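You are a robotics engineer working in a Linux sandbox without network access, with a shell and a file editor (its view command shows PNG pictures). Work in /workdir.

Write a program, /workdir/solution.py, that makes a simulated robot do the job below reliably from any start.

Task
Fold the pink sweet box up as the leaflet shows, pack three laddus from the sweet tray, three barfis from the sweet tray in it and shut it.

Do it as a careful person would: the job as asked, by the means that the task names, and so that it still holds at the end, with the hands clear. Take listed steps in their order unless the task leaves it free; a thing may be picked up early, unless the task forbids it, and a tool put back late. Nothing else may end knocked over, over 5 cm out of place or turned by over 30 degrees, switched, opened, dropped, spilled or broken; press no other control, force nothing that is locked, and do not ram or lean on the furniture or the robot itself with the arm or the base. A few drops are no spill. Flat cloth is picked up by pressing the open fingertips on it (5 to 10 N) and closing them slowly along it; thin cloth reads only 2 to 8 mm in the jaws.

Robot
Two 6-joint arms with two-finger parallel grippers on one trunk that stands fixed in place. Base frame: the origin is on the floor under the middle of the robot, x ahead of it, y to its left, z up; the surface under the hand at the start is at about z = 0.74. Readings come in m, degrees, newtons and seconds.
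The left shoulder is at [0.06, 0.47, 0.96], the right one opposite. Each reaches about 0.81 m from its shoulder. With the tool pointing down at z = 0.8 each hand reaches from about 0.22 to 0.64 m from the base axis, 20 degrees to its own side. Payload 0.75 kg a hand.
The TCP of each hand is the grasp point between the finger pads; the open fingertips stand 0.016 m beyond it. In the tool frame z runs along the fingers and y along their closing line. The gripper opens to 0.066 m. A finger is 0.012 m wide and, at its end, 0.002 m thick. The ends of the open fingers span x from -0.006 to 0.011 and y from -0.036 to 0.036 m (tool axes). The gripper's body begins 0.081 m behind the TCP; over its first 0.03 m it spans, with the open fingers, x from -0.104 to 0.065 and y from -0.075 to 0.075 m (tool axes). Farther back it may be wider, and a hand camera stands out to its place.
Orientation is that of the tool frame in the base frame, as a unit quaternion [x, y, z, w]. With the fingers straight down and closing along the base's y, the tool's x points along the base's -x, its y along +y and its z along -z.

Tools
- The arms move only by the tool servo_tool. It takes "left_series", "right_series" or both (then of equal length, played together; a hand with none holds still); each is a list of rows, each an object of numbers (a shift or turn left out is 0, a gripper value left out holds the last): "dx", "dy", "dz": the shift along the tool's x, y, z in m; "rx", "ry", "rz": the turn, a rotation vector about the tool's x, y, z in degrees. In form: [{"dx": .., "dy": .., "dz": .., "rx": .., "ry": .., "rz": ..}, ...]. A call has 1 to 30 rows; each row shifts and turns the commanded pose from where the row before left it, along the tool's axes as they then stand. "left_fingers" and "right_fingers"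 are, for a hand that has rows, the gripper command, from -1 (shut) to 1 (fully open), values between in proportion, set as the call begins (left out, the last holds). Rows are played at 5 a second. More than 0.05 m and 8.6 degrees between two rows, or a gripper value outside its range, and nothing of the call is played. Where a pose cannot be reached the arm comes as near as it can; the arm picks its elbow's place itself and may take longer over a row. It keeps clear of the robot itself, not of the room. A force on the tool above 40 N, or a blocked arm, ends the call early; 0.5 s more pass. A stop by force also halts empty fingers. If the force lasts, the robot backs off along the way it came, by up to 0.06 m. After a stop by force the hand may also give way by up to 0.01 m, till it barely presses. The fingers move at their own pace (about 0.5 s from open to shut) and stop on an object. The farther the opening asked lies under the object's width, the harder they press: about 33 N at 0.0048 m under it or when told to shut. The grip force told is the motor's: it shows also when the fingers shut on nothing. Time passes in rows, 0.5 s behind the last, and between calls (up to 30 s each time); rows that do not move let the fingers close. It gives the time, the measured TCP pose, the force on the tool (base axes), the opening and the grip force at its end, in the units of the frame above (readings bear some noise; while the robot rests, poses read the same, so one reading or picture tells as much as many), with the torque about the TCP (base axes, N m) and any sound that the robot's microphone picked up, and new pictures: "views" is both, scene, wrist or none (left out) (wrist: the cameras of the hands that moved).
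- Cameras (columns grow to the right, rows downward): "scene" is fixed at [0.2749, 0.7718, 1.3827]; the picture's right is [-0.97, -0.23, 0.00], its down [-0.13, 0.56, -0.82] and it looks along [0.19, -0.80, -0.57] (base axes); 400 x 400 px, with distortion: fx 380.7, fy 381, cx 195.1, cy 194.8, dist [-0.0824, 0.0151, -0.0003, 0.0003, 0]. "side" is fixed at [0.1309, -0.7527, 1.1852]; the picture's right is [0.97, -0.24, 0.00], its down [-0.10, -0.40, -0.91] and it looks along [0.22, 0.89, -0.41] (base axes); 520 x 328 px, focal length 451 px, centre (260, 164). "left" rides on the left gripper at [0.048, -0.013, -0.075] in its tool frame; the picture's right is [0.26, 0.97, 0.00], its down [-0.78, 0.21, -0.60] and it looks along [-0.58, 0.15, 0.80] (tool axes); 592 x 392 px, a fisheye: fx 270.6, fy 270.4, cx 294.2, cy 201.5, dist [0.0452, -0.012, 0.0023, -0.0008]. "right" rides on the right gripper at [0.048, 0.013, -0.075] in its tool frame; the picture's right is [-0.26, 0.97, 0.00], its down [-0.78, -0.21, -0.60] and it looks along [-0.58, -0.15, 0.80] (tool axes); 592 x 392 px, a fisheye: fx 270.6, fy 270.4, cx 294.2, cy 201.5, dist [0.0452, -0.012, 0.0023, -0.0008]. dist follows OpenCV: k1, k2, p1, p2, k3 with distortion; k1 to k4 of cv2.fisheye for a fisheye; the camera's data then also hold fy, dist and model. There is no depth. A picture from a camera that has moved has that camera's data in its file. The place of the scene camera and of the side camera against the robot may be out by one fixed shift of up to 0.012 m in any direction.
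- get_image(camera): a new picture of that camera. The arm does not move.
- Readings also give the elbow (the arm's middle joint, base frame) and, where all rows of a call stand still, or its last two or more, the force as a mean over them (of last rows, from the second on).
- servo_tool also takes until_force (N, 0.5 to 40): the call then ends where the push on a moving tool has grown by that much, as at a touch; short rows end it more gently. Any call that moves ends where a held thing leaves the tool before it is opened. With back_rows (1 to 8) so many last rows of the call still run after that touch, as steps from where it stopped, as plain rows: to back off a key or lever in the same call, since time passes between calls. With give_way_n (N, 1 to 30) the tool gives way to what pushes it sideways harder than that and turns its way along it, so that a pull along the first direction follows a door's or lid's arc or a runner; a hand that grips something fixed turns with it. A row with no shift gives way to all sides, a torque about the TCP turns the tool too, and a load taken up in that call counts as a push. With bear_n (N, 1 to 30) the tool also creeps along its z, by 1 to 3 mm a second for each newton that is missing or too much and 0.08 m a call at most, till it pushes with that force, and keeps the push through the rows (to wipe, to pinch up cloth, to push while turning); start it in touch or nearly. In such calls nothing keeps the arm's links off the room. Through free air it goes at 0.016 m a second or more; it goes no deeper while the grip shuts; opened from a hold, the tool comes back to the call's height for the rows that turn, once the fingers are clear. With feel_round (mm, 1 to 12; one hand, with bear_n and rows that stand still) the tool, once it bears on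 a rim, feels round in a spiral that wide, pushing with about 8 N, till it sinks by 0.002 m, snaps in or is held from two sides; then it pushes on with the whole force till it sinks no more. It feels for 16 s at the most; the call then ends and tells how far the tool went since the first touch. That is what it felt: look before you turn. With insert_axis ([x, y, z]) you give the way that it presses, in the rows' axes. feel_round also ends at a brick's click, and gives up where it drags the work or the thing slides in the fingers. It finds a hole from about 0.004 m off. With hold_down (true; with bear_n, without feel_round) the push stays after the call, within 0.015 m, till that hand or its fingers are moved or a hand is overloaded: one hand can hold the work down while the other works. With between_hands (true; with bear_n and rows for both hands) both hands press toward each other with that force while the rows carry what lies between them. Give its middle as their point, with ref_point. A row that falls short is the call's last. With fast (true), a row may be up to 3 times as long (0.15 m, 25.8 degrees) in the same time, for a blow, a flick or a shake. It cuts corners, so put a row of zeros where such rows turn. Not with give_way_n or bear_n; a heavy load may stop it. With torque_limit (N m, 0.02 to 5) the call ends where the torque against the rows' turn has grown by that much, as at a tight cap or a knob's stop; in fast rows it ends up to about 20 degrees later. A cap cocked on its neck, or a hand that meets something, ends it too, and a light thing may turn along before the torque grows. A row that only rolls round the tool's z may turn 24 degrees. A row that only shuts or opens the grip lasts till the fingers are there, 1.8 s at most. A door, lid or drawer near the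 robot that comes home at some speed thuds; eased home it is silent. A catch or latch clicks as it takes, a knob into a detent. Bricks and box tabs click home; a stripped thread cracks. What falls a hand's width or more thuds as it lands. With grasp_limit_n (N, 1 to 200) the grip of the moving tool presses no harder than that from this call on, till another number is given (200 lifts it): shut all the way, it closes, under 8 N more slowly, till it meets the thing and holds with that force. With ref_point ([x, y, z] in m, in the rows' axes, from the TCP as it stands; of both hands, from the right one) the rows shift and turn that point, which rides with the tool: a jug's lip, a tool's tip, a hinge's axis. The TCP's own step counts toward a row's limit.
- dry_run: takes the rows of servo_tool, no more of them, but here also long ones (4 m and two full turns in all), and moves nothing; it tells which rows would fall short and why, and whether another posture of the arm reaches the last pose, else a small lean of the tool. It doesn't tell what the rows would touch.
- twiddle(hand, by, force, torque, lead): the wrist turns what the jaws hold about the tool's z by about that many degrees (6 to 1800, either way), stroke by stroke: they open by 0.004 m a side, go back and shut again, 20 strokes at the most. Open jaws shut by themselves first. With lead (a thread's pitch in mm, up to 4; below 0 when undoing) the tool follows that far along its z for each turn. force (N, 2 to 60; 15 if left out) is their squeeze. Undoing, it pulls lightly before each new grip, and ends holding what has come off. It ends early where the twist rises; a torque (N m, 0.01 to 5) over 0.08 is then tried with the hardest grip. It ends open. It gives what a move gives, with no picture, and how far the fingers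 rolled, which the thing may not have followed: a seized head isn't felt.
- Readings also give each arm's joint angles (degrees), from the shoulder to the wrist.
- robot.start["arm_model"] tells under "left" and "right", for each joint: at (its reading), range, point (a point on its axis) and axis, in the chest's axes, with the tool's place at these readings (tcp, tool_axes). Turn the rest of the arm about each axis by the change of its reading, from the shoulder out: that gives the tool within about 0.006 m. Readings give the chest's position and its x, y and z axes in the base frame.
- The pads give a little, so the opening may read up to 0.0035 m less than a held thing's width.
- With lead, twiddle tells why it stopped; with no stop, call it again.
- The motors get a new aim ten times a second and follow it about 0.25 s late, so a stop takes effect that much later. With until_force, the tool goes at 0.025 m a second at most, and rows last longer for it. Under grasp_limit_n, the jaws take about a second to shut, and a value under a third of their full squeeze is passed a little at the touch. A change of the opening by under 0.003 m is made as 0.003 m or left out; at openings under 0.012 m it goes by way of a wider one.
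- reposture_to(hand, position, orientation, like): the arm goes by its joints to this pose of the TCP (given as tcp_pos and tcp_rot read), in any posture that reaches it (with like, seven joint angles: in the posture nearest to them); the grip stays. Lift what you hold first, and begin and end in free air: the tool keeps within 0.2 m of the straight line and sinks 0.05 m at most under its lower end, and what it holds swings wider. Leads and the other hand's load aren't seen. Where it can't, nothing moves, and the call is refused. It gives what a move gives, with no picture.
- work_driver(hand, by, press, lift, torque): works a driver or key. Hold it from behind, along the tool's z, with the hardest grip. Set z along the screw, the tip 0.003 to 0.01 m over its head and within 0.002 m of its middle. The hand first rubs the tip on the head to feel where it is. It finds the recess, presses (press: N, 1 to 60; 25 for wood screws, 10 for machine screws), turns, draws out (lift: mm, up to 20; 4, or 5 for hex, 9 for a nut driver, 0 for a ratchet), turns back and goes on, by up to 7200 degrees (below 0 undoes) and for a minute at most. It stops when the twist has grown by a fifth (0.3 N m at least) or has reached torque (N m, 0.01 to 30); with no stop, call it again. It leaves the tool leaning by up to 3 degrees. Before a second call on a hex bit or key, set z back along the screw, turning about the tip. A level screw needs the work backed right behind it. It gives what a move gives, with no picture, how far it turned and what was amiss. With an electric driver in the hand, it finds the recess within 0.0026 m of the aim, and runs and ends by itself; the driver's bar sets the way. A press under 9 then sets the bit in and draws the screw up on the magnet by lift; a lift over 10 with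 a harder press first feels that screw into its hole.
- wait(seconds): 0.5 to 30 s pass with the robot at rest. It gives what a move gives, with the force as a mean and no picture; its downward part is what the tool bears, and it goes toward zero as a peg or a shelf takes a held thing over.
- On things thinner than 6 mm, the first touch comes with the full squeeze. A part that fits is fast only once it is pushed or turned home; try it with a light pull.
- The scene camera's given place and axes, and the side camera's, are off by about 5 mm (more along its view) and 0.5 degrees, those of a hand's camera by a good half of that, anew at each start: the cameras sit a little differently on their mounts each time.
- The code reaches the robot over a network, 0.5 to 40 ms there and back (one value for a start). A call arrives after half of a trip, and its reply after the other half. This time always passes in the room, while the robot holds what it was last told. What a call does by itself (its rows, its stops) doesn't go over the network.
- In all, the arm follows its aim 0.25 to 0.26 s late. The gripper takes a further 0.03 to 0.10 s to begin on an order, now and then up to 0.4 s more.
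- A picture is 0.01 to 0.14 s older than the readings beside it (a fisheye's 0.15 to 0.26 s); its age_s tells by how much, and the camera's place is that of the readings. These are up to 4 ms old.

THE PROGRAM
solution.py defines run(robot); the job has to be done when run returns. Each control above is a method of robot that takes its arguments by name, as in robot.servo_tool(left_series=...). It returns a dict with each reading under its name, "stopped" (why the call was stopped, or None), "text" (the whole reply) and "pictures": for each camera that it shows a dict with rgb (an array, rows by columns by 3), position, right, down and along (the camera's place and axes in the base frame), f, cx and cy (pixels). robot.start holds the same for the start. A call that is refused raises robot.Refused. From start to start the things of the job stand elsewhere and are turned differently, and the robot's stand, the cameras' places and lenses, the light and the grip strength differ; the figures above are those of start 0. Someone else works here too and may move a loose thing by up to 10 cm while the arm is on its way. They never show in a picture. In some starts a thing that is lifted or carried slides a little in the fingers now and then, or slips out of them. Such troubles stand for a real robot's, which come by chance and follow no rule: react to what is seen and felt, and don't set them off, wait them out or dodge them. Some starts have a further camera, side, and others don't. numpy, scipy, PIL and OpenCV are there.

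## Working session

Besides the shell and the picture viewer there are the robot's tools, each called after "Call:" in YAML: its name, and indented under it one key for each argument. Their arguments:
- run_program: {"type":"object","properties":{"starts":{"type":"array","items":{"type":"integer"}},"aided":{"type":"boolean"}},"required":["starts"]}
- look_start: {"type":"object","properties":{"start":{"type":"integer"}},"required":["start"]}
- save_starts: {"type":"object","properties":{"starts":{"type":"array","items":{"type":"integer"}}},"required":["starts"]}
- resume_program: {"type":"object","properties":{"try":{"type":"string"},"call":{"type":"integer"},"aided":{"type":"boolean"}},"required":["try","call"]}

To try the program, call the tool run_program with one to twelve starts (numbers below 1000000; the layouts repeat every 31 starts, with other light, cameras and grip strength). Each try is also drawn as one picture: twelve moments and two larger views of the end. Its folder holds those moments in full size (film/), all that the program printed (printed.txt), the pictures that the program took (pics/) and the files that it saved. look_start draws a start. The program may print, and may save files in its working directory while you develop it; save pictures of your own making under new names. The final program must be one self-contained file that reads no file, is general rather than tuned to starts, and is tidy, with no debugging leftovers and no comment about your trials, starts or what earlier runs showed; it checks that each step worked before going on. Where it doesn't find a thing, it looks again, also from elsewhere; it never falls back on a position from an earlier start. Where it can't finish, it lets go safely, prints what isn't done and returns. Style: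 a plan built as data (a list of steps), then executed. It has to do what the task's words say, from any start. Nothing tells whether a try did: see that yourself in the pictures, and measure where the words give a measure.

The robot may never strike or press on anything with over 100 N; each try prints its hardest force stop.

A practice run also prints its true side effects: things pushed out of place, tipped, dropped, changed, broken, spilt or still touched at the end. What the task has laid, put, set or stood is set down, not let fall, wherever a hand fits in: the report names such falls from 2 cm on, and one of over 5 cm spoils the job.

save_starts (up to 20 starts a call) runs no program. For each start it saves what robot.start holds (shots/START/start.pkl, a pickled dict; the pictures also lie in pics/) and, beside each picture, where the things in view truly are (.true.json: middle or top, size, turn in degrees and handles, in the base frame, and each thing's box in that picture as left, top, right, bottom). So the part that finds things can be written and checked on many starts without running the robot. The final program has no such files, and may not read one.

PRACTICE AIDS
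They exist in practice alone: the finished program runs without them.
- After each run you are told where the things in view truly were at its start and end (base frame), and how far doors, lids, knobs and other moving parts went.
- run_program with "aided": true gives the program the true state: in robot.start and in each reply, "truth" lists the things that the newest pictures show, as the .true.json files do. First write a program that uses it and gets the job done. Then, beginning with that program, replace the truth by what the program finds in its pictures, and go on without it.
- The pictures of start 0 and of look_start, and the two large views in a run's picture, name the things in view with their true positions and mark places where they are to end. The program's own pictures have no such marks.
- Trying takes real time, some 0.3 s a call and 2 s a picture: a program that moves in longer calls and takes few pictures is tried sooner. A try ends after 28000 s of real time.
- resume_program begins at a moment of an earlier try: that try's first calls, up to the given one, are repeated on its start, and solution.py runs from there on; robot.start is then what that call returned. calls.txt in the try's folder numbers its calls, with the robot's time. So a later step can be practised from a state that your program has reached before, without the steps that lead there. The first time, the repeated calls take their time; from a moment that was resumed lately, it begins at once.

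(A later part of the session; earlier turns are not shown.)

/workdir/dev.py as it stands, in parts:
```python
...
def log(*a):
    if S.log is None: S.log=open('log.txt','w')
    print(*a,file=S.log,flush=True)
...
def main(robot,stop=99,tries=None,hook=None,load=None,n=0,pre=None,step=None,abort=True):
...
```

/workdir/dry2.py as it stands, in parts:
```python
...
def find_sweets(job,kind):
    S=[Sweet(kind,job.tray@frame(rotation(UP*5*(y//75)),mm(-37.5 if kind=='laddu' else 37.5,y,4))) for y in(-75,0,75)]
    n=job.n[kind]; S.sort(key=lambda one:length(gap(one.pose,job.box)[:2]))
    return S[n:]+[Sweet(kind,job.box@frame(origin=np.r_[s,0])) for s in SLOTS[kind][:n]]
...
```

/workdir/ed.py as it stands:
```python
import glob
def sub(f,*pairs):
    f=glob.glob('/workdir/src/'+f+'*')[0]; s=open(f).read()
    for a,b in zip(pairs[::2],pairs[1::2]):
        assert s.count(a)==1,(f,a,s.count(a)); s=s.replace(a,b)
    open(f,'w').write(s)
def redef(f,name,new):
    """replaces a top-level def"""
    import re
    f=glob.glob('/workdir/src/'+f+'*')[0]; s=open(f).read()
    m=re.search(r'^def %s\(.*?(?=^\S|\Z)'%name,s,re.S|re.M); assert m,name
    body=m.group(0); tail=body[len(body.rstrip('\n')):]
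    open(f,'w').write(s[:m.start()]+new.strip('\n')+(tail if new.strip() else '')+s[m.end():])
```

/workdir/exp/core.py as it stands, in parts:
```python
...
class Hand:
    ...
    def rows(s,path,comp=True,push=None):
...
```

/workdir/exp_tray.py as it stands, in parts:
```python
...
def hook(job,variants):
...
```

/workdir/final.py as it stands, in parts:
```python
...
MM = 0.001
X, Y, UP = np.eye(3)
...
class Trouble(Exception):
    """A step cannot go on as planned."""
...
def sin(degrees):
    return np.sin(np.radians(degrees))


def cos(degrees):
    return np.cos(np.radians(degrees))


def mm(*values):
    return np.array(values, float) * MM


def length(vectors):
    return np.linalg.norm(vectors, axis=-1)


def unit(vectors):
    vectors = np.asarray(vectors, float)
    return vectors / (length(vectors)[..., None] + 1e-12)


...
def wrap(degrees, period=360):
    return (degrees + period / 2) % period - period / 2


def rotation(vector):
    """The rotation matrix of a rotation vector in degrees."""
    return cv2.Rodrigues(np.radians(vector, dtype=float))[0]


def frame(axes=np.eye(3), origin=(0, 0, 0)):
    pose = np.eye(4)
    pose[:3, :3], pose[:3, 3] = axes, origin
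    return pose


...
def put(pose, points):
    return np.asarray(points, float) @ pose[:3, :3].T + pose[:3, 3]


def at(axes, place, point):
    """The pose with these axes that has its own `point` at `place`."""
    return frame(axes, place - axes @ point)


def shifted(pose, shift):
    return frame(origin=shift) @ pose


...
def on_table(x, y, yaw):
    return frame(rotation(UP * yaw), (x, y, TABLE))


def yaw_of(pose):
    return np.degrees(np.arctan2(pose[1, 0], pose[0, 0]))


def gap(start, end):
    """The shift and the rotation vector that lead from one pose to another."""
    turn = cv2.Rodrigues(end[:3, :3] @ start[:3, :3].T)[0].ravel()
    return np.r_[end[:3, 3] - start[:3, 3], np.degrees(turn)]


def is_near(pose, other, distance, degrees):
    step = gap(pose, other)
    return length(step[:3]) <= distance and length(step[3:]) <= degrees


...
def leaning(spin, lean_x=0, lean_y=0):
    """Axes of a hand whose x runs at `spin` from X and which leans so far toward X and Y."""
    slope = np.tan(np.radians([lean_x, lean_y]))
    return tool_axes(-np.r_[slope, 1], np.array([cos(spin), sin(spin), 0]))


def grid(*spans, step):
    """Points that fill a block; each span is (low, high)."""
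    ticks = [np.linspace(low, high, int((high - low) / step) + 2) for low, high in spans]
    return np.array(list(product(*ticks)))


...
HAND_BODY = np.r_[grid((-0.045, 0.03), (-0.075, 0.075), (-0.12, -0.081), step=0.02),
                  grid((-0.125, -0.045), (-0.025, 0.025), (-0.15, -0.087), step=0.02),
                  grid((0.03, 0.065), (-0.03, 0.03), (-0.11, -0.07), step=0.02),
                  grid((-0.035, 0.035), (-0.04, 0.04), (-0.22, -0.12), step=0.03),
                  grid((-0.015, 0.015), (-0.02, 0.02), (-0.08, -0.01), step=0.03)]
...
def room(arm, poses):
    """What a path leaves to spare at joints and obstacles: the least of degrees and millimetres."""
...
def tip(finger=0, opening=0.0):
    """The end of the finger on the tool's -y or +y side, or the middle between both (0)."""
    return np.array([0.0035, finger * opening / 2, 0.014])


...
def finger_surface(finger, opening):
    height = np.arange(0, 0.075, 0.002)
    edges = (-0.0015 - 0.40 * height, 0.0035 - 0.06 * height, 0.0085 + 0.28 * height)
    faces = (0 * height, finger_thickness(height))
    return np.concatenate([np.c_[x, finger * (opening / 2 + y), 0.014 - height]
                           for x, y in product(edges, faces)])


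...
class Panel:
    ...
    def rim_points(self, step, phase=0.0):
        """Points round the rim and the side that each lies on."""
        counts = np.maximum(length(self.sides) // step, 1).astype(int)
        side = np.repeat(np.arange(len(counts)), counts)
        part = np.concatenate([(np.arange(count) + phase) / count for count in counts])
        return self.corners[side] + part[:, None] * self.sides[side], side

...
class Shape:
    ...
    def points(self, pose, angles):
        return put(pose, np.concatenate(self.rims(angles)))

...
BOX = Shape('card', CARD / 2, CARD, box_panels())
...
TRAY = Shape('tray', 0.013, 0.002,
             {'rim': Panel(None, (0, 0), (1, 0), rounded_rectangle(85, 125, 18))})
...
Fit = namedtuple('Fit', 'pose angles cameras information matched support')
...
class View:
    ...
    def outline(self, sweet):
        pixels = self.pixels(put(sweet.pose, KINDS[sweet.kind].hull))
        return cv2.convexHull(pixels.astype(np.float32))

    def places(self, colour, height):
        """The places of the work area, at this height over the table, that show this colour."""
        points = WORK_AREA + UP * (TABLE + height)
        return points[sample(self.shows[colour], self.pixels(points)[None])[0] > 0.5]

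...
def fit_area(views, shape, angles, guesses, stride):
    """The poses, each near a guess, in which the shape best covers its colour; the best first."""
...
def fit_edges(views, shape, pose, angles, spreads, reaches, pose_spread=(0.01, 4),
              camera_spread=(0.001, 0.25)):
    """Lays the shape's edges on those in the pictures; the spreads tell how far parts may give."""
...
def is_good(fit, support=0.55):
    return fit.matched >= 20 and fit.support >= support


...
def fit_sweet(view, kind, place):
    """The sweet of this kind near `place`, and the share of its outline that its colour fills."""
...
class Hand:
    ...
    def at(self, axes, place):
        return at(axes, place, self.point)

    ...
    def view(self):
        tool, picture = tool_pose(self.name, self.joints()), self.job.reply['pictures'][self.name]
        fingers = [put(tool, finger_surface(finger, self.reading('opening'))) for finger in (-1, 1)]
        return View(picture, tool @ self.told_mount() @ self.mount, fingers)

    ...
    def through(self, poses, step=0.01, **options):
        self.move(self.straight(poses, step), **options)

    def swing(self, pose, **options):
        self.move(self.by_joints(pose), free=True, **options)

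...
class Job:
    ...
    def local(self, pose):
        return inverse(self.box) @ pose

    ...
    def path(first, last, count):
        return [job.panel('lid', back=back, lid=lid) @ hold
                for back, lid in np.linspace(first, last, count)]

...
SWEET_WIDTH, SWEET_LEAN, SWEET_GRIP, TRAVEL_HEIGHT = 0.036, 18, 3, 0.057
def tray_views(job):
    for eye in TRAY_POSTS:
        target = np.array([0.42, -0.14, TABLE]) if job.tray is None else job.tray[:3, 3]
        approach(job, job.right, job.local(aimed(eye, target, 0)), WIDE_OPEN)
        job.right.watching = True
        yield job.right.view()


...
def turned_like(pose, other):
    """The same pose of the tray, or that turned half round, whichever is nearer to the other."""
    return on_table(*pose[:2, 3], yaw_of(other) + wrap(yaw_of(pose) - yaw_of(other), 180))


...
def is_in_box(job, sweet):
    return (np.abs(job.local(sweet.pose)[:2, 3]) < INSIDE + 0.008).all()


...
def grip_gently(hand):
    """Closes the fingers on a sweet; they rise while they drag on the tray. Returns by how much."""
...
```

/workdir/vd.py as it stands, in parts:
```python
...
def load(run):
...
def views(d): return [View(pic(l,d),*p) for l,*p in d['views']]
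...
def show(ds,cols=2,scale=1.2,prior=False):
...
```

Call:
run_program:
  starts: [1,25]
  aided: true

```text
start 1: the program crashed; ended at 54 s after 17 calls; force stops 0; side effects: none; picture: runs/078_start1/film.png
truly, at the start (base frame, m): pink sweet box middle [0.369, 0.205, 0.741], turned -86.0 degrees; laddu middle [0.444, -0.122, 0.76], turned -69.0 degrees; pink sweet box inside top [0.37, 0.205, 0.743], turned -86.0 degrees; laddu middle [0.509, -0.084, 0.76], turned -109.0 degrees; laddu middle [0.573, -0.046, 0.76], turned -149.0 degrees; barfi middle [0.47, -0.019, 0.754], turned 122.0 degrees; barfi middle [0.534, 0.02, 0.754], turned 117.0 degrees; barfi middle [0.405, -0.057, 0.754], turned 127.0 degrees; pink sweet box right front ear middle [0.284, 0.084, 0.741], turned to -0.0 degrees (shut 90.0, open 0.0); pink sweet box front wall middle [0.277, 0.198, 0.741], turned to -0.0 degrees (shut 90.0, open 0.0); pink sweet box right side middle [0.378, 0.092, 0.741], turned to 0.0 degrees (shut 90.0, open 0.0); pink sweet box wall top middle [0.251, 0.196, 0.741], turned to -0.0 degrees (shut 90.0, open 0.0); pink sweet box inner wall middle [0.226, 0.194, 0.741], turned to 0.0 degrees (shut 90.0, open 0.0); pink sweet box right back ear middle [0.468, 0.099, 0.741], turned to 0.0 degrees (shut 90.0, open 0.0); sweet tray middle [0.489, -0.051, 0.747], turned 121.0 degrees; pink sweet box back wall middle [0.46, 0.212, 0.741], turned to -0.0 degrees (shut 90.0, open 0.0)
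truly, at the end (base frame, m): pink sweet box middle [0.369, 0.205, 0.741], turned -86.0 degrees; laddu middle [0.444, -0.122, 0.76], turned -69.0 degrees; pink sweet box inside top [0.37, 0.205, 0.743], turned -86.0 degrees; laddu middle [0.509, -0.084, 0.76], turned -109.0 degrees; laddu middle [0.573, -0.046, 0.76], turned -149.0 degrees; barfi middle [0.47, -0.019, 0.754], turned 122.0 degrees; barfi middle [0.534, 0.02, 0.754], turned 117.0 degrees; barfi middle [0.405, -0.057, 0.754], turned 127.0 degrees; sweet tray middle [0.489, -0.051, 0.747], turned 121.0 degrees; pink sweet box left side middle [0.36, 0.319, 0.741], turned to 0.0 degrees (shut 90.0, open 0.0); pink sweet box left front ear middle [0.266, 0.312, 0.741], turned to -0.0 degrees (shut 90.0, open 0.0); pink sweet box left back ear middle [0.451, 0.326, 0.741], turned to 0.0 degrees (shut 90.0, open 0.0); pink sweet box right side middle [0.378, 0.092, 0.741], turned to 0.0 degrees (shut 90.0, open 0.0); pink sweet box front wall middle [0.277, 0.198, 0.741], turned to -0.0 degrees (shut 90.0, open 0.0); pink sweet box right front ear middle [0.284, 0.084, 0.741], turned to -0.0 degrees (shut 90.0, open 0.0); pink sweet box wall top middle [0.251, 0.196, 0.741], turned to -0.0 degrees (shut 90.0, open 0.0)
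truly, parts that move: pink sweet box right front ear turns from 90 (shut) to 0 (open) degrees: -0 at the start, -0 to -0 on the way, -0 at the end; pink sweet box front wall turns from 90 (shut) to 0 (open) degrees: -0 at the start, -0 to -0 on the way, -0 at the end; pink sweet box right side turns from 90 (shut) to 0 (open) degrees: 0 at the start, 0 to 0 on the way, 0 at the end; pink sweet box wall top turns from 90 (shut) to 0 (open) degrees: -0 at the start, -0 to -0 on the way, -0 at the end; pink sweet box inner wall turns from 90 (shut) to 0 (open) degrees: 0 at the start, 0 to 0 on the way, 0 at the end; pink sweet box right back ear turns from 90 (shut) to 0 (open) degrees: 0 at the start, 0 to 0 on the way, 0 at the end; pink sweet box back wall turns from 90 (shut) to 0 (open) degrees: -0 at the start, -0 to -0 on the way, -0 at the end; pink sweet box left front ear turns from 90 (shut) to 0 (open) degrees: -0 at the start, -0 to -0 on the way, -0 at the end
Traceback (most recent call last):
  File "solution.py", line 3, in run
    def run(robot): dev.main(robot,hook=lambda job: exp_tray.hook(job,[(10,(.008,2.5)),(16,(.008,2.5)),(200,(.004,1.2)),(200,(.008,2.5))]))
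                    ~~~~~~~~^^^^^^^^^^^^^^^^^^^^^^^^^^^^^^^^^^^^^^^^^^^^^^^^^^^^^^^^^^^^^^^^^^^^^^^^^^^^^^^^^^^^^^^^^^^^^^^^^^^^^^^^^^^^^^^
  File "/workdir/dev.py", line 133, in main
    if hook: return hook(job)
                    ~~~~^^^^^
  File "solution.py", line 3, in <lambda>
    def run(robot): dev.main(robot,hook=lambda job: exp_tray.hook(job,[(10,(.008,2.5)),(16,(.008,2.5)),(200,(.004,1.2)),(200,(.008,2.5))]))
                                                    ~~~~~~~~~~~~~^^^^^^^^^^^^^^^^^^^^^^^^^^^^^^^^^^^^^^^^^^^^^^^^^^^^^^^^^^^^^^^^^^^^^^^^^
  File "/workdir/exp_tray.py", line 19, in hook
    job.call('get_image',camera='right'); a=loc()
    ~~~~~~~~^^^^^^^^^^^^^^^^^^^^^^^^^^^^
  File "/workdir/final.py", line 903, in call
    self.reply = getattr(self.robot, control)(**arguments)
                 ~~~~~~~~~~~~~~~~~~~~~~~~~~~~^^^^^^^^^^^^^
  File "/workdir/dev.py", line 47, in call
    log(S.n,'%.0fs'%r['clock'],tag(),*out,truth(r),extra or '')
                    ~^^^^^^^^^
KeyError: 'clock'

start 25: the program crashed; ended at 57 s after 18 calls; force stops 0; side effects: none; picture: runs/078_start25/film.png
truly, at the start (base frame, m): pink sweet box middle [0.335, 0.29, 0.741], turned -118.0 degrees; laddu middle [0.406, -0.071, 0.76], turned 94.0 degrees; pink sweet box inside top [0.337, 0.289, 0.743], turned -118.0 degrees; laddu middle [0.362, -0.132, 0.76], turned 54.0 degrees; laddu middle [0.451, -0.011, 0.76], turned 134.0 degrees; barfi middle [0.468, -0.117, 0.754], turned -35.0 degrees; barfi middle [0.423, -0.177, 0.754], turned -40.0 degrees; barfi middle [0.512, -0.056, 0.754], turned -30.0 degrees; pink sweet box right back ear middle [0.363, 0.147, 0.741], turned to 0.0 degrees (shut 90.0, open 0.0); pink sweet box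 right side middle [0.282, 0.189, 0.741], turned to 0.0 degrees (shut 90.0, open 0.0); pink sweet box right lid wing middle [0.447, 0.114, 0.741], turned to 0.0 degrees (shut 90.0, open 0.0); pink sweet box back wall middle [0.416, 0.247, 0.741], turned to -0.0 degrees (shut 90.0, open 0.0); pink sweet box right front ear middle [0.199, 0.234, 0.741], turned to -0.0 degrees (shut 90.0, open 0.0); pink sweet box lid middle [0.493, 0.207, 0.741], turned to -0.0 degrees (shut 90.0, open 0.0); sweet tray middle [0.437, -0.094, 0.747], turned -36.0 degrees; pink sweet box front wall middle [0.254, 0.333, 0.741], turned to -0.0 degrees (shut 90.0, open 0.0)
truly, at the end (base frame, m): pink sweet box middle [0.335, 0.29, 0.741], turned -118.0 degrees; laddu middle [0.406, -0.071, 0.76], turned 94.0 degrees; pink sweet box inside top [0.337, 0.289, 0.743], turned -118.0 degrees; laddu middle [0.362, -0.132, 0.76], turned 54.0 degrees; laddu middle [0.451, -0.011, 0.76], turned 134.0 degrees; barfi middle [0.468, -0.117, 0.754], turned -35.0 degrees; barfi middle [0.423, -0.177, 0.754], turned -40.0 degrees; barfi middle [0.512, -0.056, 0.754], turned -30.0 degrees; sweet tray middle [0.437, -0.094, 0.747], turned -36.0 degrees; pink sweet box front wall middle [0.254, 0.333, 0.741], turned to -0.0 degrees (shut 90.0, open 0.0); pink sweet box left front ear middle [0.305, 0.435, 0.741], turned to -0.0 degrees (shut 90.0, open 0.0); pink sweet box left side middle [0.389, 0.391, 0.741], turned to 0.0 degrees (shut 90.0, open 0.0); pink sweet box wall top middle [0.231, 0.345, 0.741], turned to -0.0 degrees (shut 90.0, open 0.0); pink sweet box inner wall middle [0.209, 0.357, 0.741], turned to 0.0 degrees (shut 90.0, open 0.0); pink sweet box right back ear middle [0.363,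 0.147, 0.741], turned to 0.0 degrees (shut 90.0, open 0.0); pink sweet box right lid wing middle [0.447, 0.114, 0.741], turned to 0.0 degrees (shut 90.0, open 0.0)
truly, parts that move: pink sweet box right back ear turns from 90 (shut) to 0 (open) degrees: 0 at the start, 0 to 0 on the way, 0 at the end; pink sweet box right side turns from 90 (shut) to 0 (open) degrees: 0 at the start, 0 to 0 on the way, 0 at the end; pink sweet box right lid wing turns from 90 (shut) to 0 (open) degrees: 0 at the start, 0 to 0 on the way, 0 at the end; pink sweet box back wall turns from 90 (shut) to 0 (open) degrees: -0 at the start, -0 to -0 on the way, -0 at the end; pink sweet box right front ear turns from 90 (shut) to 0 (open) degrees: -0 at the start, -0 to -0 on the way, -0 at the end; pink sweet box lid turns from 90 (shut) to 0 (open) degrees: -0 at the start, -0 to -0 on the way, -0 at the end; pink sweet box front wall turns from 90 (shut) to 0 (open) degrees: -0 at the start, -0 to -0 on the way, -0 at the end; pink sweet box wall top turns from 90 (shut) to 0 (open) degrees: -0 at the start, -0 to -0 on the way, -0 at the end
Traceback (most recent call last):
  File "solution.py", line 3, in run
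    def run(robot): dev.main(robot,hook=lambda job: exp_tray.hook(job,[(10,(.008,2.5)),(16,(.008,2.5)),(200,(.004,1.2)),(200,(.008,2.5))]))
                    ~~~~~~~~^^^^^^^^^^^^^^^^^^^^^^^^^^^^^^^^^^^^^^^^^^^^^^^^^^^^^^^^^^^^^^^^^^^^^^^^^^^^^^^^^^^^^^^^^^^^^^^^^^^^^^^^^^^^^^^
  File "/workdir/dev.py", line 133, in main
    if hook: return hook(job)
                    ~~~~^^^^^
  File "solution.py", line 3, in <lambda>
    def run(robot): dev.main(robot,hook=lambda job: exp_tray.hook(job,[(10,(.008,2.5)),(16,(.008,2.5)),(200,(.004,1.2)),(200,(.008,2.5))]))
                                                    ~~~~~~~~~~~~~^^^^^^^^^^^^^^^^^^^^^^^^^^^^^^^^^^^^^^^^^^^^^^^^^^^^^^^^^^^^^^^^^^^^^^^^^
  File "/workdir/exp_tray.py", line 19, in hook
    job.call('get_image',camera='right'); a=loc()
    ~~~~~~~~^^^^^^^^^^^^^^^^^^^^^^^^^^^^
  File "/workdir/final.py", line 903, in call
    self.reply = getattr(self.robot, control)(**arguments)
                 ~~~~~~~~~~~~~~~~~~~~~~~~~~~~^^^^^^^^^^^^^
  File "/workdir/dev.py", line 47, in call
    log(S.n,'%.0fs'%r['clock'],tag(),*out,truth(r),extra or '')
                    ~^^^^^^^^^
KeyError: 'clock'
```

```bash
cd /workdir && for r in runs/078*; do echo $r; grep -a '^##\|!!' $r/log.txt | cut -c1-150; done
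```

```text
runs/078_start1
runs/078_start25
```

```bash
cd /workdir && sed -i "s/job.call('get_image',camera='right'); a=loc()/a=loc()/" exp_tray.py && cat > solution.py <<'E'
import sys,traceback; sys.path.insert(0,'/workdir')
import dev, exp_tray
def run(robot):
    try: dev.main(robot,hook=lambda job: exp_tray.hook(job,[(10,(.008,2.5)),(16,(.008,2.5)),(200,(.004,1.2)),(200,(.008,2.5))]))
    except Exception: dev.log('!!',traceback.format_exc()[-300:])
E
```

```text
(no output)
```

Call:
run_program:
  starts: [1,25]
  aided: true

```text
start 1: the program ran to its end; ended at 225 s after 82 calls; force stops 0; side effects: none; picture: runs/079_start1/film.png
truly, at the start (base frame, m): pink sweet box middle [0.369, 0.205, 0.741], turned -86.0 degrees; laddu middle [0.444, -0.122, 0.76], turned -69.0 degrees; pink sweet box inside top [0.37, 0.205, 0.743], turned -86.0 degrees; laddu middle [0.509, -0.084, 0.76], turned -109.0 degrees; laddu middle [0.573, -0.046, 0.76], turned -149.0 degrees; barfi middle [0.47, -0.019, 0.754], turned 122.0 degrees; barfi middle [0.534, 0.02, 0.754], turned 117.0 degrees; barfi middle [0.405, -0.057, 0.754], turned 127.0 degrees; pink sweet box right front ear middle [0.284, 0.084, 0.741], turned to -0.0 degrees (shut 90.0, open 0.0); pink sweet box front wall middle [0.277, 0.198, 0.741], turned to -0.0 degrees (shut 90.0, open 0.0); pink sweet box right side middle [0.378, 0.092, 0.741], turned to 0.0 degrees (shut 90.0, open 0.0); pink sweet box wall top middle [0.251, 0.196, 0.741], turned to -0.0 degrees (shut 90.0, open 0.0); pink sweet box inner wall middle [0.226, 0.194, 0.741], turned to 0.0 degrees (shut 90.0, open 0.0); pink sweet box right back ear middle [0.468, 0.099, 0.741], turned to 0.0 degrees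 (shut 90.0, open 0.0); sweet tray middle [0.489, -0.051, 0.747], turned 121.0 degrees; pink sweet box back wall middle [0.46, 0.212, 0.741], turned to -0.0 degrees (shut 90.0, open 0.0)
truly, at the end (base frame, m): pink sweet box middle [0.369, 0.205, 0.741], turned -86.0 degrees; laddu middle [0.441, -0.133, 0.76], turned -72.0 degrees; pink sweet box inside top [0.37, 0.205, 0.743], turned -86.0 degrees; laddu middle [0.503, -0.101, 0.76], turned -108.0 degrees; laddu middle [0.574, -0.051, 0.76], turned -149.0 degrees; barfi middle [0.468, -0.052, 0.754], turned 114.0 degrees; barfi middle [0.54, -0.016, 0.754], turned 109.0 degrees; barfi middle [0.411, -0.071, 0.754], turned 124.0 degrees; sweet tray middle [0.492, -0.06, 0.747], turned 118.0 degrees; pink sweet box left side middle [0.36, 0.319, 0.741], turned to 0.0 degrees (shut 90.0, open 0.0); pink sweet box left front ear middle [0.266, 0.312, 0.741], turned to -0.0 degrees (shut 90.0, open 0.0); pink sweet box left back ear middle [0.451, 0.326, 0.741], turned to 0.0 degrees (shut 90.0, open 0.0); pink sweet box right side middle [0.378, 0.092, 0.741], turned to 0.0 degrees (shut 90.0, open 0.0); pink sweet box right front ear middle [0.284, 0.084, 0.741], turned to -0.0 degrees (shut 90.0, open 0.0); pink sweet box front wall middle [0.277, 0.198, 0.741], turned to -0.0 degrees (shut 90.0, open 0.0); pink sweet box right back ear middle [0.468, 0.099, 0.741], turned to 0.0 degrees (shut 90.0, open 0.0)
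truly, parts that move: pink sweet box right front ear turns from 90 (shut) to 0 (open) degrees: -0 at the start, -0 to -0 on the way, -0 at the end; pink sweet box front wall turns from 90 (shut) to 0 (open) degrees: -0 at the start, -0 to -0 on the way, -0 at the end; pink sweet box right side turns from 90 (shut) to 0 (open) degrees: 0 at the start, 0 to 0 on the way, 0 at the end; pink sweet box wall top turns from 90 (shut) to 0 (open) degrees: -0 at the start, -0 to -0 on the way, -0 at the end; pink sweet box inner wall turns from 90 (shut) to 0 (open) degrees: 0 at the start, 0 to 0 on the way, 0 at the end; pink sweet box right back ear turns from 90 (shut) to 0 (open) degrees: 0 at the start, 0 to 0 on the way, 0 at the end; pink sweet box back wall turns from 90 (shut) to 0 (open) degrees: -0 at the start, -0 to -0 on the way, -0 at the end; pink sweet box left front ear turns from 90 (shut) to 0 (open) degrees: -0 at the start, -0 to -0 on the way, -0 at the end

start 25: the program ran to its end; ended at 209 s after 81 calls; force stops 0; side effects: sw tray was pushed out of place; picture: runs/079_start25/film.png
truly, at the start (base frame, m): pink sweet box middle [0.335, 0.29, 0.741], turned -118.0 degrees; laddu middle [0.406, -0.071, 0.76], turned 94.0 degrees; pink sweet box inside top [0.337, 0.289, 0.743], turned -118.0 degrees; laddu middle [0.362, -0.132, 0.76], turned 54.0 degrees; laddu middle [0.451, -0.011, 0.76], turned 134.0 degrees; barfi middle [0.468, -0.117, 0.754], turned -35.0 degrees; barfi middle [0.423, -0.177, 0.754], turned -40.0 degrees; barfi middle [0.512, -0.056, 0.754], turned -30.0 degrees; pink sweet box right back ear middle [0.363, 0.147, 0.741], turned to 0.0 degrees (shut 90.0, open 0.0); pink sweet box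 right side middle [0.282, 0.189, 0.741], turned to 0.0 degrees (shut 90.0, open 0.0); pink sweet box right lid wing middle [0.447, 0.114, 0.741], turned to 0.0 degrees (shut 90.0, open 0.0); pink sweet box back wall middle [0.416, 0.247, 0.741], turned to -0.0 degrees (shut 90.0, open 0.0); pink sweet box right front ear middle [0.199, 0.234, 0.741], turned to -0.0 degrees (shut 90.0, open 0.0); pink sweet box lid middle [0.493, 0.207, 0.741], turned to -0.0 degrees (shut 90.0, open 0.0); sweet tray middle [0.437, -0.094, 0.747], turned -36.0 degrees; pink sweet box front wall middle [0.254, 0.333, 0.741], turned to -0.0 degrees (shut 90.0, open 0.0)
truly, at the end (base frame, m): pink sweet box middle [0.335, 0.29, 0.741], turned -118.0 degrees; laddu middle [0.437, -0.153, 0.76], turned 48.0 degrees; pink sweet box inside top [0.337, 0.289, 0.743], turned -118.0 degrees; laddu middle [0.36, -0.161, 0.76], turned -1.0 degrees; laddu middle [0.519, -0.159, 0.76], turned 81.0 degrees; barfi middle [0.433, -0.227, 0.754], turned -90.0 degrees; barfi middle [0.368, -0.232, 0.754], turned -94.0 degrees; barfi middle [0.5, -0.233, 0.754], turned -85.0 degrees; sweet tray middle [0.436, -0.199, 0.747], turned -89.0 degrees; pink sweet box front wall middle [0.254, 0.333, 0.741], turned to -0.0 degrees (shut 90.0, open 0.0); pink sweet box left front ear middle [0.305, 0.435, 0.741], turned to -0.0 degrees (shut 90.0, open 0.0); pink sweet box left side middle [0.389, 0.391, 0.741], turned to 0.0 degrees (shut 90.0, open 0.0); pink sweet box wall top middle [0.231, 0.345, 0.741], turned to -0.0 degrees (shut 90.0, open 0.0); pink sweet box inner wall middle [0.209, 0.357, 0.741], turned to 0.0 degrees (shut 90.0, open 0.0); pink sweet box back wall middle [0.416, 0.247, 0.741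], turned to -0.0 degrees (shut 90.0, open 0.0); pink sweet box left back ear middle [0.469, 0.348, 0.741], turned to 0.0 degrees (shut 90.0, open 0.0)
truly, parts that move: pink sweet box right back ear turns from 90 (shut) to 0 (open) degrees: 0 at the start, 0 to 0 on the way, 0 at the end; pink sweet box right side turns from 90 (shut) to 0 (open) degrees: 0 at the start, 0 to 0 on the way, 0 at the end; pink sweet box right lid wing turns from 90 (shut) to 0 (open) degrees: 0 at the start, 0 to 0 on the way, 0 at the end; pink sweet box back wall turns from 90 (shut) to 0 (open) degrees: -0 at the start, -0 to -0 on the way, -0 at the end; pink sweet box right front ear turns from 90 (shut) to 0 (open) degrees: -0 at the start, -0 to -0 on the way, -0 at the end; pink sweet box lid turns from 90 (shut) to 0 (open) degrees: -0 at the start, -0 to -0 on the way, -0 at the end; pink sweet box front wall turns from 90 (shut) to 0 (open) degrees: -0 at the start, -0 to -0 on the way, -0 at the end; pink sweet box wall top turns from 90 (shut) to 0 (open) degrees: -0 at the start, -0 to -0 on the way, -0 at the end
```

```bash
cd /workdir && for r in runs/079*; do echo $r; grep -a '^##\|!!' $r/log.txt | cut -c1-150 | sed "s/[()']//g"; done
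```

```text
runs/079_start1
##  grip [0.49, -0.051, 0.747] tilt 0 o2.5
##  end [0.434, -0.152, 0.747] tilt 0 o6.5
## V 10 0.008, 2.5 miss [-7. 42. 18.] [l, 1, l, 16, l, 30, b, 5, b, 10, b, 3]
##  grip [0.434, -0.152, 0.747] tilt 0 o2.9
##  end [0.496, -0.069, 0.747] tilt 0 o4.0
## V 10 0.008, 2.5 miss [  7. -18.  -8.] [l, 2, l, 10, l, 14, b, 8, b, 13, b, 1]
##  grip [0.496, -0.069, 0.747] tilt 0 o2.7
##  end [0.44, -0.187, 0.747] tilt 0 o2.7
## V 16 0.008, 2.5 miss [-1.  7.  2.] [l, 2, l, 18, l, 32, b, 9, b, 23, b, 4]
##  grip [0.44, -0.187, 0.747] tilt 0 o2.7
##  end [0.492, -0.061, 0.747] tilt 0 o2.7
## V 16 0.008, 2.5 miss [  4. -11.  -3.] [l, 1, l, 21, l, 42, b, 18, b, 40, b, 1]
##  grip [0.495, -0.059, 0.747] tilt 0 o2.5
##  end [0.442, -0.184, 0.747] tilt 0 o2.5
## V 200 0.004, 1.2 miss [1. 9. 2.] [l, 1, l, 17, l, 40, b, 14, b, 36, b, 2]
##  grip [0.442, -0.185, 0.747] tilt 0 o2.5
##  end [0.492, -0.058, 0.747] tilt 0 o2.5
## V 200 0.004, 1.2 miss [ 4. -8. -2.] [l, 1, l, 22, l, 40, b, 15, b, 37, b, 1]
##  grip [0.491, -0.059, 0.747] tilt 0 o2.5
##  end [0.44, -0.187, 0.747] tilt 0 o2.5
## V 200 0.008, 2.5 miss [-1.  7.  2.] [l, 1, l, 16, l, 37, b, 12, b, 31, b, 1]
##  grip [0.44, -0.187, 0.747] tilt 0 o2.5
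##  end [0.492, -0.06, 0.747] tilt 0 o2.5
## V 200 0.008, 2.5 miss [ 4. -9. -2.] [l, 3, l, 20, l, 34, b, 15, b, 31, b, 1]
runs/079_start25
##  grip [0.435, -0.094, 0.747] tilt 0 o2.9
##  end [0.448, -0.192, 0.747] tilt 0 o4.8
## V 10 0.008, 2.5 miss [12.  9.  9.] [l, 1, l, 2, l, 12, b, 11, b, 4, b, 21]
##  grip [0.448, -0.193, 0.747] tilt 0 o2.6
##  end [0.435, -0.107, 0.747] tilt 0 o4.5
## V 10 0.008, 2.5 miss [ -2. -16.  -9.] [l, 2, l, 1, l, 12, b, 14, b, 4, b, 23]
##  grip [0.435, -0.107, 0.747] tilt 0 o2.6
##  end [0.435, -0.198, 0.747] tilt 0 o2.6
## V 16 0.008, 2.5 miss [2. 1. 2.] [l, 6, l, 2, l, 19, b, 22, b, 13, b, 32]
##  grip [0.435, -0.197, 0.747] tilt 0 o2.6
##  end [0.437, -0.097, 0.747] tilt 0 o2.9
## V 16 0.008, 2.5 miss [-0. -7. -2.] [l, 4, l, 2, l, 22, b, 29, b, 13, b, 43]
##  grip [0.437, -0.098, 0.747] tilt 0 o2.6
##  end [0.434, -0.201, 0.747] tilt 0 o2.6
## V 200 0.004, 1.2 miss [ 1. -2.  1.] [l, 3, l, 1, l, 8, b, 7, b, 5, b, 14]
##  grip [0.434, -0.201, 0.747] tilt 0 o2.6
##  end [0.437, -0.101, 0.747] tilt 0 o2.6
## V 200 0.004, 1.2 miss [ -0. -10.  -3.] [l, 2, l, 1, l, 18, b, 15, b, 10, b, 31]
##  grip [0.437, -0.101, 0.747] tilt 0 o2.6
##  end [0.436, -0.199, 0.748] tilt 1 o2.6
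!! TROUBLE the tray is not to be seen find_tray
!! ^^^^^^^^^^^^^^^^^^
```

```bash
cd /workdir && grep -a 'fit_tray' runs/079_start25/log.txt | tail -14 | cut -c1-100; python - <<'E'
from vd import *
D=[d for d in load('079_start25') if d.get('shape')=='tray' and d['caller']=='fit_tray']
ns=sorted({d['n'] for d in D})[-3:]
ds=[[d for d in D if d['n']==n][0] for n in ns]
show(ds,3,.8)
im=cv2.imread('v/m.png'); rows=[]
for d in ds:
    v=views(d)[0]; x=np.dstack([v.shows['tray'],v.around['tray'],cv2.resize(np.maximum(v.votes['tray'],0),v.logs.shape[1::-1])])
    rows.append(cv2.rotate(cv2.resize(np.uint8(np.clip(x,0,1)*255),None,fx=.8,fy=.8),cv2.ROTATE_180))
cv2.imwrite('v/m.png',np.vstack([im,np.hstack(rows)]))
E
```

```text
    fit_tray (434,-195,-89.4) moved -2.1,1.4,-1.0 err 0.2,6.4,0.6 m79 s0.54
    fit_tray (434,-195,90.6) moved 0.4,2.3,1.0 err 0.2,6.2,0.6 m80 s0.55
    fit_tray (434,-195,90.6) moved 0.4,2.3,1.0 err 0.2,6.2,0.6 m80 s0.55
    fit_tray (437,-200,-89.4) moved 2.8,-21.5,6.2 err 3.1,1.5,0.6 m69 s0.56
    fit_tray (436,-101,-38.7) moved -0.1,1.9,-0.2 err -0.7,0.1,0.3 m82 s0.68
    fit_tray (438,-196,-89.4) moved -0.8,0.4,-1.0 err 1.5,3.4,-0.4 m49 s0.42
    fit_tray (437,-196,90.6) moved -0.1,1.5,-0.6 err 1.5,3.3,-0.4 m48 s0.41
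    fit_tray (437,-196,90.6) moved -0.5,2.3,-0.6 err 1.5,3.3,-0.4 m48 s0.41
    fit_tray (436,-193,-88.8) moved -1.8,0.8,0.4 err 0.5,5.8,0.2 m79 s0.55
    fit_tray (436,-193,91.2) moved -1.2,2.2,0.0 err 0.4,5.8,0.2 m79 s0.55
    fit_tray (436,-193,91.2) moved -1.2,2.2,0.0 err 0.4,5.8,0.2 m79 s0.55
    fit_tray (439,-198,-88.9) moved 2.8,-19.6,7.5 err 3.1,1.4,0.1 m65 s0.53
    fit_tray (439,-198,91.1) moved 2.9,-20.1,7.9 err 3.1,1.4,0.1 m65 s0.53
    fit_tray (439,-198,91.1) moved 2.9,-20.1,7.9 err 3.1,1.4,0.1 m65 s0.53
```

View /workdir/v/m.png

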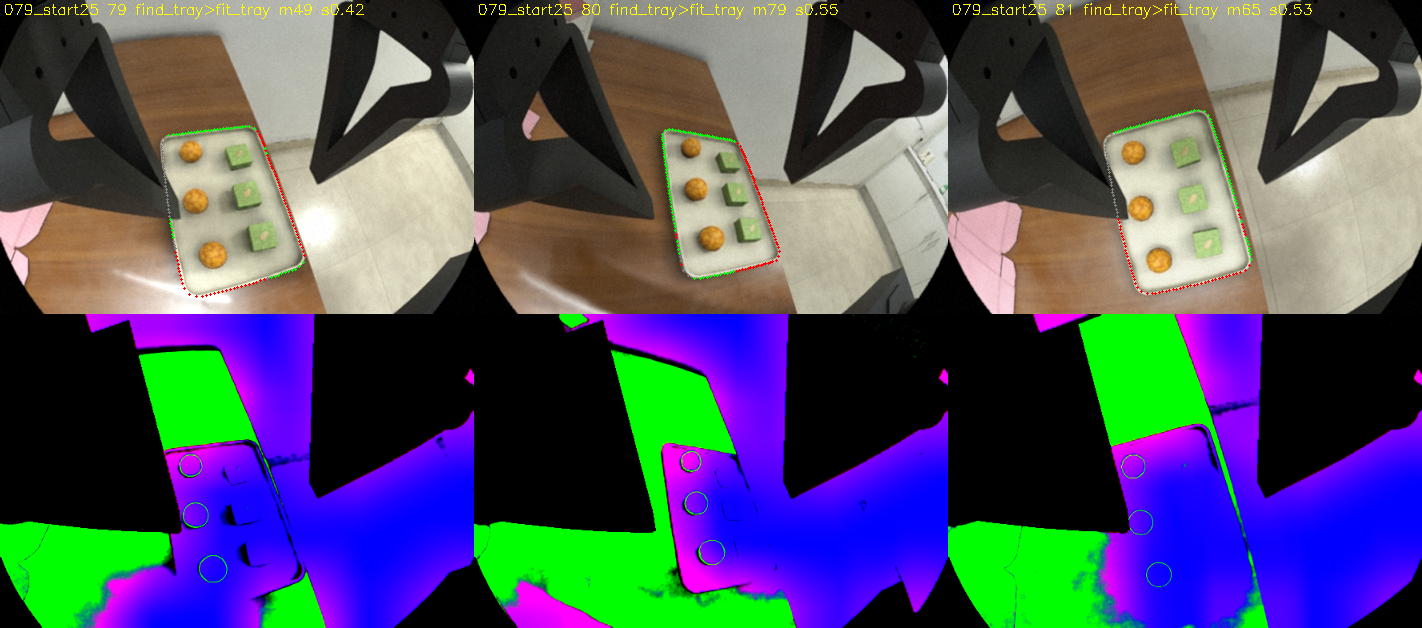

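```bash
cd /workdir && python - <<'E'
import sys; sys.path.insert(0,'.')
from ed import redef
redef('d','fit_tray','''
def fit_tray(view, guess):
    """The tray near `guess`, or round the sweets on it, or wherever it is; None if unseen."""
    sweets = np.r_[view.places('laddu', 0.02), view.places('barfi', 0.02)]
    middles = [sweets.mean(0)[:2]] if len(sweets) else []
    middles += list(product((0.35, 0.47), (-0.3, -0.18, -0.06)))
    everywhere, fits = [on_table(*middle, yaw) for middle in middles for yaw in (0, 60, 120)], []
    for guesses in ([] if guess is None else [[guess]]) + [everywhere[:3], everywhere]:
        poses = fit_area([view], TRAY, {}, guesses, 0.016)[:2] + [guess] * (len(guesses) == 1)
        fits += [fit_edges([view], TRAY, pose, {}, {}, (14, 8, 5, 3)) for pose in poses]
        fit = max(fits, key=merit)
        if is_good(fit, 0.7):
            break
    return fit
''')
E
./build; cat > traytest.py <<'E'
from vd import *
rng=np.random.default_rng(0); rows=[]; seen=set()
for d in [d for r in ('079','077','073','072') for d in load(r) if d.get('shape')=='tray' and d['caller']=='fit_tray' and d['ttray'] is not None]:
    if (d['run'],d['n']) in seen or ('079' in d['run'] and rng.random()<.4): continue
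    seen.add((d['run'],d['n'])); v=views(d)[0]; T=d['ttray']
    a=rng.uniform(0,360); r=rng.uniform(.02,.1)
    for g in (T,None,shifted(T@frame(rotation(UP*rng.uniform(-15,15))),(r*cos(a),r*sin(a),0)))[rng.integers(3):][:1]:
        f=fit_tray(v,g); e=gap(turned_like(T,f.pose),f.pose); rows.append((length(e[:2])*1e3,abs(e[5]),f.matched,f.support))
        if rows[-1][0]>13 or f.support<.56: print(d['run'],d['n'],'none' if g is None else 'true' if g is T else 'off',np.round(rows[-1],2).tolist())
print(len(rows))
E
timeout 560 python traytest.py
```

```text
079_start25 41 true [3.37, 0.59, 65.0, 0.54]
079_start25 42 none [6.27, 0.1, 77.0, 0.53]
079_start25 60 none [3.57, 0.14, 47.0, 0.39]
079_start25 61 off [6.27, 0.64, 81.0, 0.56]
079_start25 79 off [3.7, 0.35, 48.0, 0.41]
079_start25 80 true [5.73, 0.32, 80.0, 0.56]
079_start25 81 off [3.49, 0.06, 65.0, 0.53]
072_start13 16 none [22.49, 0.08, 62.0, 0.55]
87
```

```bash
cd /workdir && python - <<'E'
import sys; sys.path.insert(0,'.')
from ed import redef,sub
sub('d','''            break
    return fit
''','''            break
    # Where the floor or a glare lies behind the rim, that shows no edge.
    return fit.pose if fit.matched >= 28 and is_good(fit, 0.33) else None
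''')
sub('c','''# A sweet: its height, how high the fingertips take it, and points whose hull is its outline.
Kind = namedtuple('Kind', 'height grip hull')
KINDS = {
    'laddu': Kind(0.033, 0.0095, unit(grid((-1, 1), (-1, 1), (-1, 1), step=0.45))
                  * mm(17.5, 17.5, 16.5) + mm(0, 0, 16.5)),
    'barfi': Kind(0.020, 0.0055, grid((-0.018, 0.018), (-0.018, 0.018), (0, 0.02), step=1)),
}
''','''TRAY_RIM = TRAY.panels['rim'].rim_points(0.002)[0] * 0.985 + UP * TRAY.height


def ball(step):
    return unit(grid((-1, 1), (-1, 1), (-1, 1), step=step)) * mm(17.5, 17.5, 16.5) + mm(0, 0, 16.5)


def block(step):
    return grid((-0.018, 0.018), (-0.018, 0.018), (0, 0.02), step=step)


# A sweet: its height, how high the fingertips take it, a few points round it, and many.
Kind = namedtuple('Kind', 'height grip hull body')
KINDS = {'laddu': Kind(0.033, 0.0095, ball(0.45), ball(0.22)),
         'barfi': Kind(0.020, 0.0055, block(1), block(0.003))}
''',"TRAY_FLOOR = 0.004\n\n","TRAY_FLOOR = 0.004\n")
sub('i','''    fit = fit_edges([hand.view()], TRAY, job.tray, {}, {}, (16, 10, 6, 4))
    if not (is_good(fit) and is_near(fit.pose, job.tray, 0.012, 6)):
        raise Trouble('the tray is not where it was')
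    job.tray = fit.pose
    if job.tray_home is None:
        job.tray_home = job.tray
    hand.through([job.local(job.tray @ grip)], free=True)
''','''    seen = fit_tray(hand.view(), job.tray)
    if seen is None or not is_near(turned_like(seen, job.tray), job.tray, 0.025, 8):
        raise Trouble('the tray is not where it was')
    job.tray = turned_like(seen, job.tray)
    if job.tray_home is None:
        job.tray_home = job.tray
    pose = job.local(job.tray @ grip)
    hand.through([shifted(pose, UP * 0.035)], free=True)
    hand.through([pose], free=True)
''','''SWEET_WIDTH, SWEET_LEAN, SWEET_GRIP, TRAVEL_HEIGHT = 0.036, 18, 3, 0.057
''','''SWEET_WIDTH, SWEET_LEAN, SWEET_GRIP = 0.036, 18, 3
OVER_RIM, TRAVEL_HEIGHT = 0.013, 0.057
Grasp = namedtuple('Grasp', 'sweet spin height opening')
''')
redef('i','grasp_on','''
def hand_on(grasp):
    """The hand's pose on a sweet, in the sweet's frame; the hand leans back from its own x."""
    middle = KINDS[grasp.sweet.kind].height / 2
    axes = rotation(UP * (grasp.spin - 90)) @ leaning(90, 0, -SWEET_LEAN)
    return at(axes, UP * middle + axes[:, 2] * (middle - grasp.height) / cos(SWEET_LEAN), tip())
''')
redef('i','choose_spin','''
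def choose_grasp(job, sweets, kind):
    """The sweet and the way to take it that leave most room for the fingers, with little turning."""
    fixed = [BOX.points(job.box, job.angles), put(job.tray, TRAY_RIM)]
    bodies = [put(sweet.pose, KINDS[sweet.kind].body) for sweet in sweets]
    swept = {opening: np.concatenate([HAND_BODY] + [
        finger_surface(finger, width)
        for finger, width in product((-1, 1), np.linspace(SWEET_WIDTH, opening, 4))])
        for opening in (0.056, 0.046)}
    spins, costs = range(0, 360, 90 if kind == 'barfi' else 15), []
    for index, sweet in enumerate(sweets):
        if sweet.kind != kind:
            continue
        obstacles = cKDTree(np.concatenate(fixed + bodies[:index] + bodies[index + 1:]))
        for spin, height, opening in product(spins, (KINDS[kind].grip, OVER_RIM), swept):
            grasp = Grasp(sweet, spin, height, opening)
            pose = sweet.pose @ hand_on(grasp)
            gaps = obstacles.query(put(pose, swept[opening]), distance_upper_bound=0.015)[0]
            turn = wrap(yaw_of(sweet.pose) + spin - yaw_of(job.box) - 90)
            costs.append((20 / (min(gaps.min() / MM, 15) + 1) - min(room('right', [pose]), 3)
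                          + abs(turn) / 90 + 1.5 * (height == OVER_RIM) + (opening < 0.05), grasp))
    return min(costs, key=lambda entry: entry[0])[1]
''')
redef('i','take_sweet','''
def take_sweet(job, kind):
    """Takes a sweet that is not yet packed; returns the hand's pose on it, with its x along Y."""
    hand = job.right
    for view in tray_views(job):
        sweets = [sweet for each in KINDS for sweet in find_sweets(view, each)
                  if not is_in_box(job, sweet)]
        if any(sweet.kind == kind for sweet in sweets):
            break
    else:
        raise Trouble(f'no {kind} is to be seen')
    tray = fit_tray(view, job.tray)
    if tray is not None:
        job.tray = tray
    grasp = choose_grasp(job, sweets, kind)
    place = grasp.sweet.pose
    hand.point = tip()
    hand.swing(job.local(shifted(place @ hand_on(grasp), UP * 0.06)), opening=0.056, look=True)
    seen, share = fit_sweet(hand.view(), kind, place[:3, 3])
    step = gap(place, seen.pose)
    if share < 0.5 or length(step[:2]) > 0.015:
        raise Trouble(f'the {kind} is not where it was')
    turn = wrap(step[5], 90) if kind == 'barfi' else 0
    pose = job.local(shifted(place @ frame(rotation(UP * turn)), step[:3]) @ hand_on(grasp))
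    hand.through([shifted(pose, UP * 0.04)], 0.012, opening=grasp.opening, free=True)
    hand.through([pose], 0.012, free=True)
    return shifted(hand_on(grasp._replace(spin=90)), UP * grip_gently(hand))
''')
E
./build; cat dry2.py | head -60; cat > traytest2.py <<'E'
from vd import *
rng=np.random.default_rng(0); n=0
for d in [d for r in ('079','077','073') for d in load(r) if d.get('shape')=='tray' and d['caller']=='shift_tray' and d['ttray'] is not None]:
    v=views(d)[0]; T=Fit(*d['fit']).pose; a=rng.uniform(0,360); r=rng.uniform(.02,.1); n+=1
    for g in (d['pose'],shifted(T@frame(rotation(UP*rng.uniform(-15,15))),(r*cos(a),r*sin(a),0))):
        f=fit_tray(v,g)
        if f is None: print(d['run'],d['n'],g is d['pose'],None); continue
        e=gap(turned_like(T,f),f)
        if length(e[:2])>.003: print(d['run'],d['n'],g is d['pose'],e[:2]*1e3,e[5])
print(n)
E
timeout 500 python traytest2.py
```

```text
"""offline: runs the plan kinematically on a layout and prints tight margins"""
import sys,tr,traceback
import final as F
from final import *
np.set_printoptions(suppress=True,precision=1,linewidth=200)
def tpose(th,n):
    b=[e for e in th if e['name']==n]
    return on_table(*b[0]['centre'][:2],b[0]['yaw']) if b else None
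def tray_of(th):
    T=tpose(th,'sweet tray')
    if T is not None: return T
    l,b=[np.mean([e['centre'] for e in th if e['name']==n],0) for n in('laddu','barfi')]
    return on_table(*(l+b)[:2]/2,np.degrees(np.arctan2(*(b-l)[1::-1])))
BODY=HAND_BODY[HAND_BODY[:,2]<-.0805]
FILL={n:(lambda G:G[p.outside(G)<1e-9])(grid(*zip(p.corners.min(0)[:2],p.corners.max(0)[:2]),(0,0),step=.005)[::2]) for n,p in BOX.panels.items()}
LOW=np.radians([-175,-104,22,-175,5,-175]); HIGH=np.radians([175,70,178,175,126,175])
LIM=dict(jump=8,q2=2,q3=3,q4=8,q5=10,q6=8,arms=20,plat=12,table=25,box=12,leaf=12,fing=6)
class Rb:
    class Refused(Exception): pass
STAT={}
def play(job,moves,free=False,look=False,holding=False,**k):
    m={}; low=lambda k,v:m.__setitem__(k,min(m.get(k,1e9),v)); fr=BOX.frames(job.angles)
    st=[f.name for f in traceback.extract_stack() if f.filename.endswith('final.py')]; tag='>'.join(st)
    cl=np.concatenate([put(job.box@fr[n],FILL[n]) for n in fr]); bx=cKDTree(cl)
    for h,mv in moves.items():
        if mv.opening is not None: h.w=mv.opening
        h.watching=False
        h.push=job.box[:3,:3]@h.pushes(mv)[-1]
    for i in range(max(len(v.path) for v in moves.values())):
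        for h,mv in moves.items():
            q=joints_for(h.name,job.box@mv.path[min(i,len(mv.path)-1)]); low('jump',30-np.degrees(np.abs(q-h.aim).max())); h.aim=q
            for j in range(1,6): low('q%d'%(j+1),np.degrees(min(q[j]-LOW[j],HIGH[j]-q[j])))
            T=tool_pose(h.name,q); b=put(T,BODY); f=put(T,np.r_[finger_surface(-1,h.w),finger_surface(1,h.w)][::3]); P=np.r_[b,f]
            low('plat',1e3*np.hypot(np.maximum(P[:,0]-.18,0),np.maximum(P[:,2]-.835,0)).min()); low('table',1e3*(b[:,2].min()-TABLE)); low('box',1e3*bx.query(b)[0].min())
            low('leaf',1e3*((.625-P[:,0])*.94+(P[:,2]-.74)*.34).min())
            if {'swing','watch','approach','park'}&set(st): low('fing',1e3*min(bx.query(f)[0].min(),f[:,2].min()-TABLE))
        low('arms',1e3*arms_apart(*(tool_pose(h.name,h.aim) for h in job.hands.values())))
    job.calls+=1
    bad={k:round(v) for k,v in m.items() if v<LIM[k]}
    if bad: job.bad.append(' '.join(['  ',job.step,''.join(h.name[0] for h in moves),tag.replace('>move','').replace('>through',''),str(bad)]))
F.Job.play=play; F.Job.wait=lambda j,s:None; F.Hand.pose=F.Hand.goal
F.Hand.joints=lambda h:h.aim; F.Hand.check_hold=lambda *a:None; F.Hand.view=lambda h:h.job
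_rd=F.Hand.reading; F.Hand.reading=lambda h,n:.035 if n=='opening' else _rd(h,n)
F.inspect=lambda job,r=None:F.watch(job); F.sight_box=lambda *a:None
F.fit_tray=lambda job,g:job.T if g is None else g
F.fit_edges=lambda v,s,p,*a:Fit(p,{},0,0,100,1); F.fit_camera=lambda *a:Fit(0,{},0,0,0,1)
def find_sweets(job,kind):
    S=[Sweet(kind,job.tray@frame(rotation(UP*5*(y//75)),mm(-37.5 if kind=='laddu' else 37.5,y,4))) for y in(-75,0,75)]
    n=job.n[kind]; S.sort(key=lambda one:length(gap(one.pose,job.box)[:2]))
    return S[n:]+[Sweet(kind,job.box@frame(origin=np.r_[s,0])) for s in SLOTS[kind][:n]]
F.find_sweets=find_sweets; F.fit_sweet=lambda job,k,p:(min(find_sweets(job,k),key=lambda s:length(s.pose[:3,3]-p)),1)
def survey(job):
    F.park(job,job.right)
    for h in job.hands.values():
        c=job.calls; F.sight_blank(job,h,0); job.info.append('%s%d'%(h.name[0],job.calls-c-1))
def dry(s,skip=lambda i,st:False,jit=None):
    rb=Rb(); rb.start=tr.start(s); job=Job(rb); th=tr.truth(s); job.box=tpose(th,'pink sweet box'); job.T=tray_of(th); job.calls=0; job.bad=[]; job.info=[]; job.n=dict(laddu=0,barfi=0)
    for h in job.hands.values(): h.w=.066
    for i,st in enumerate(PLAN):
        job.step='%d'%i
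079_start25 18 False [-20.3 -28.1] -0.003281787956485665
077_start29 17 True [-2.1  7.4] -0.015712278227638907
077_start29 17 False [ 13.1 -44.9] -0.05805539203064841
077_start29 404 False [-30.7   1.1] -0.1634705690202268
073_start15 17 False [19.2  2.6] 0.02559023506204142
073_start15 410 False [-27.3   1. ] -0.08328760492817786
073_start16 18 False [  7.3 -22.8] 0.016025696004618565
073_start18 18 False [-76.8 -55.9] -0.04264281334716406
073_start20 17 False [ 14.4 -11. ] 0.25311316718099713
073_start20 424 False [27.  -0.9] 0.11772578047647074
073_start21 17 False [33.6  4.9] 0.038118542059630875
34
```

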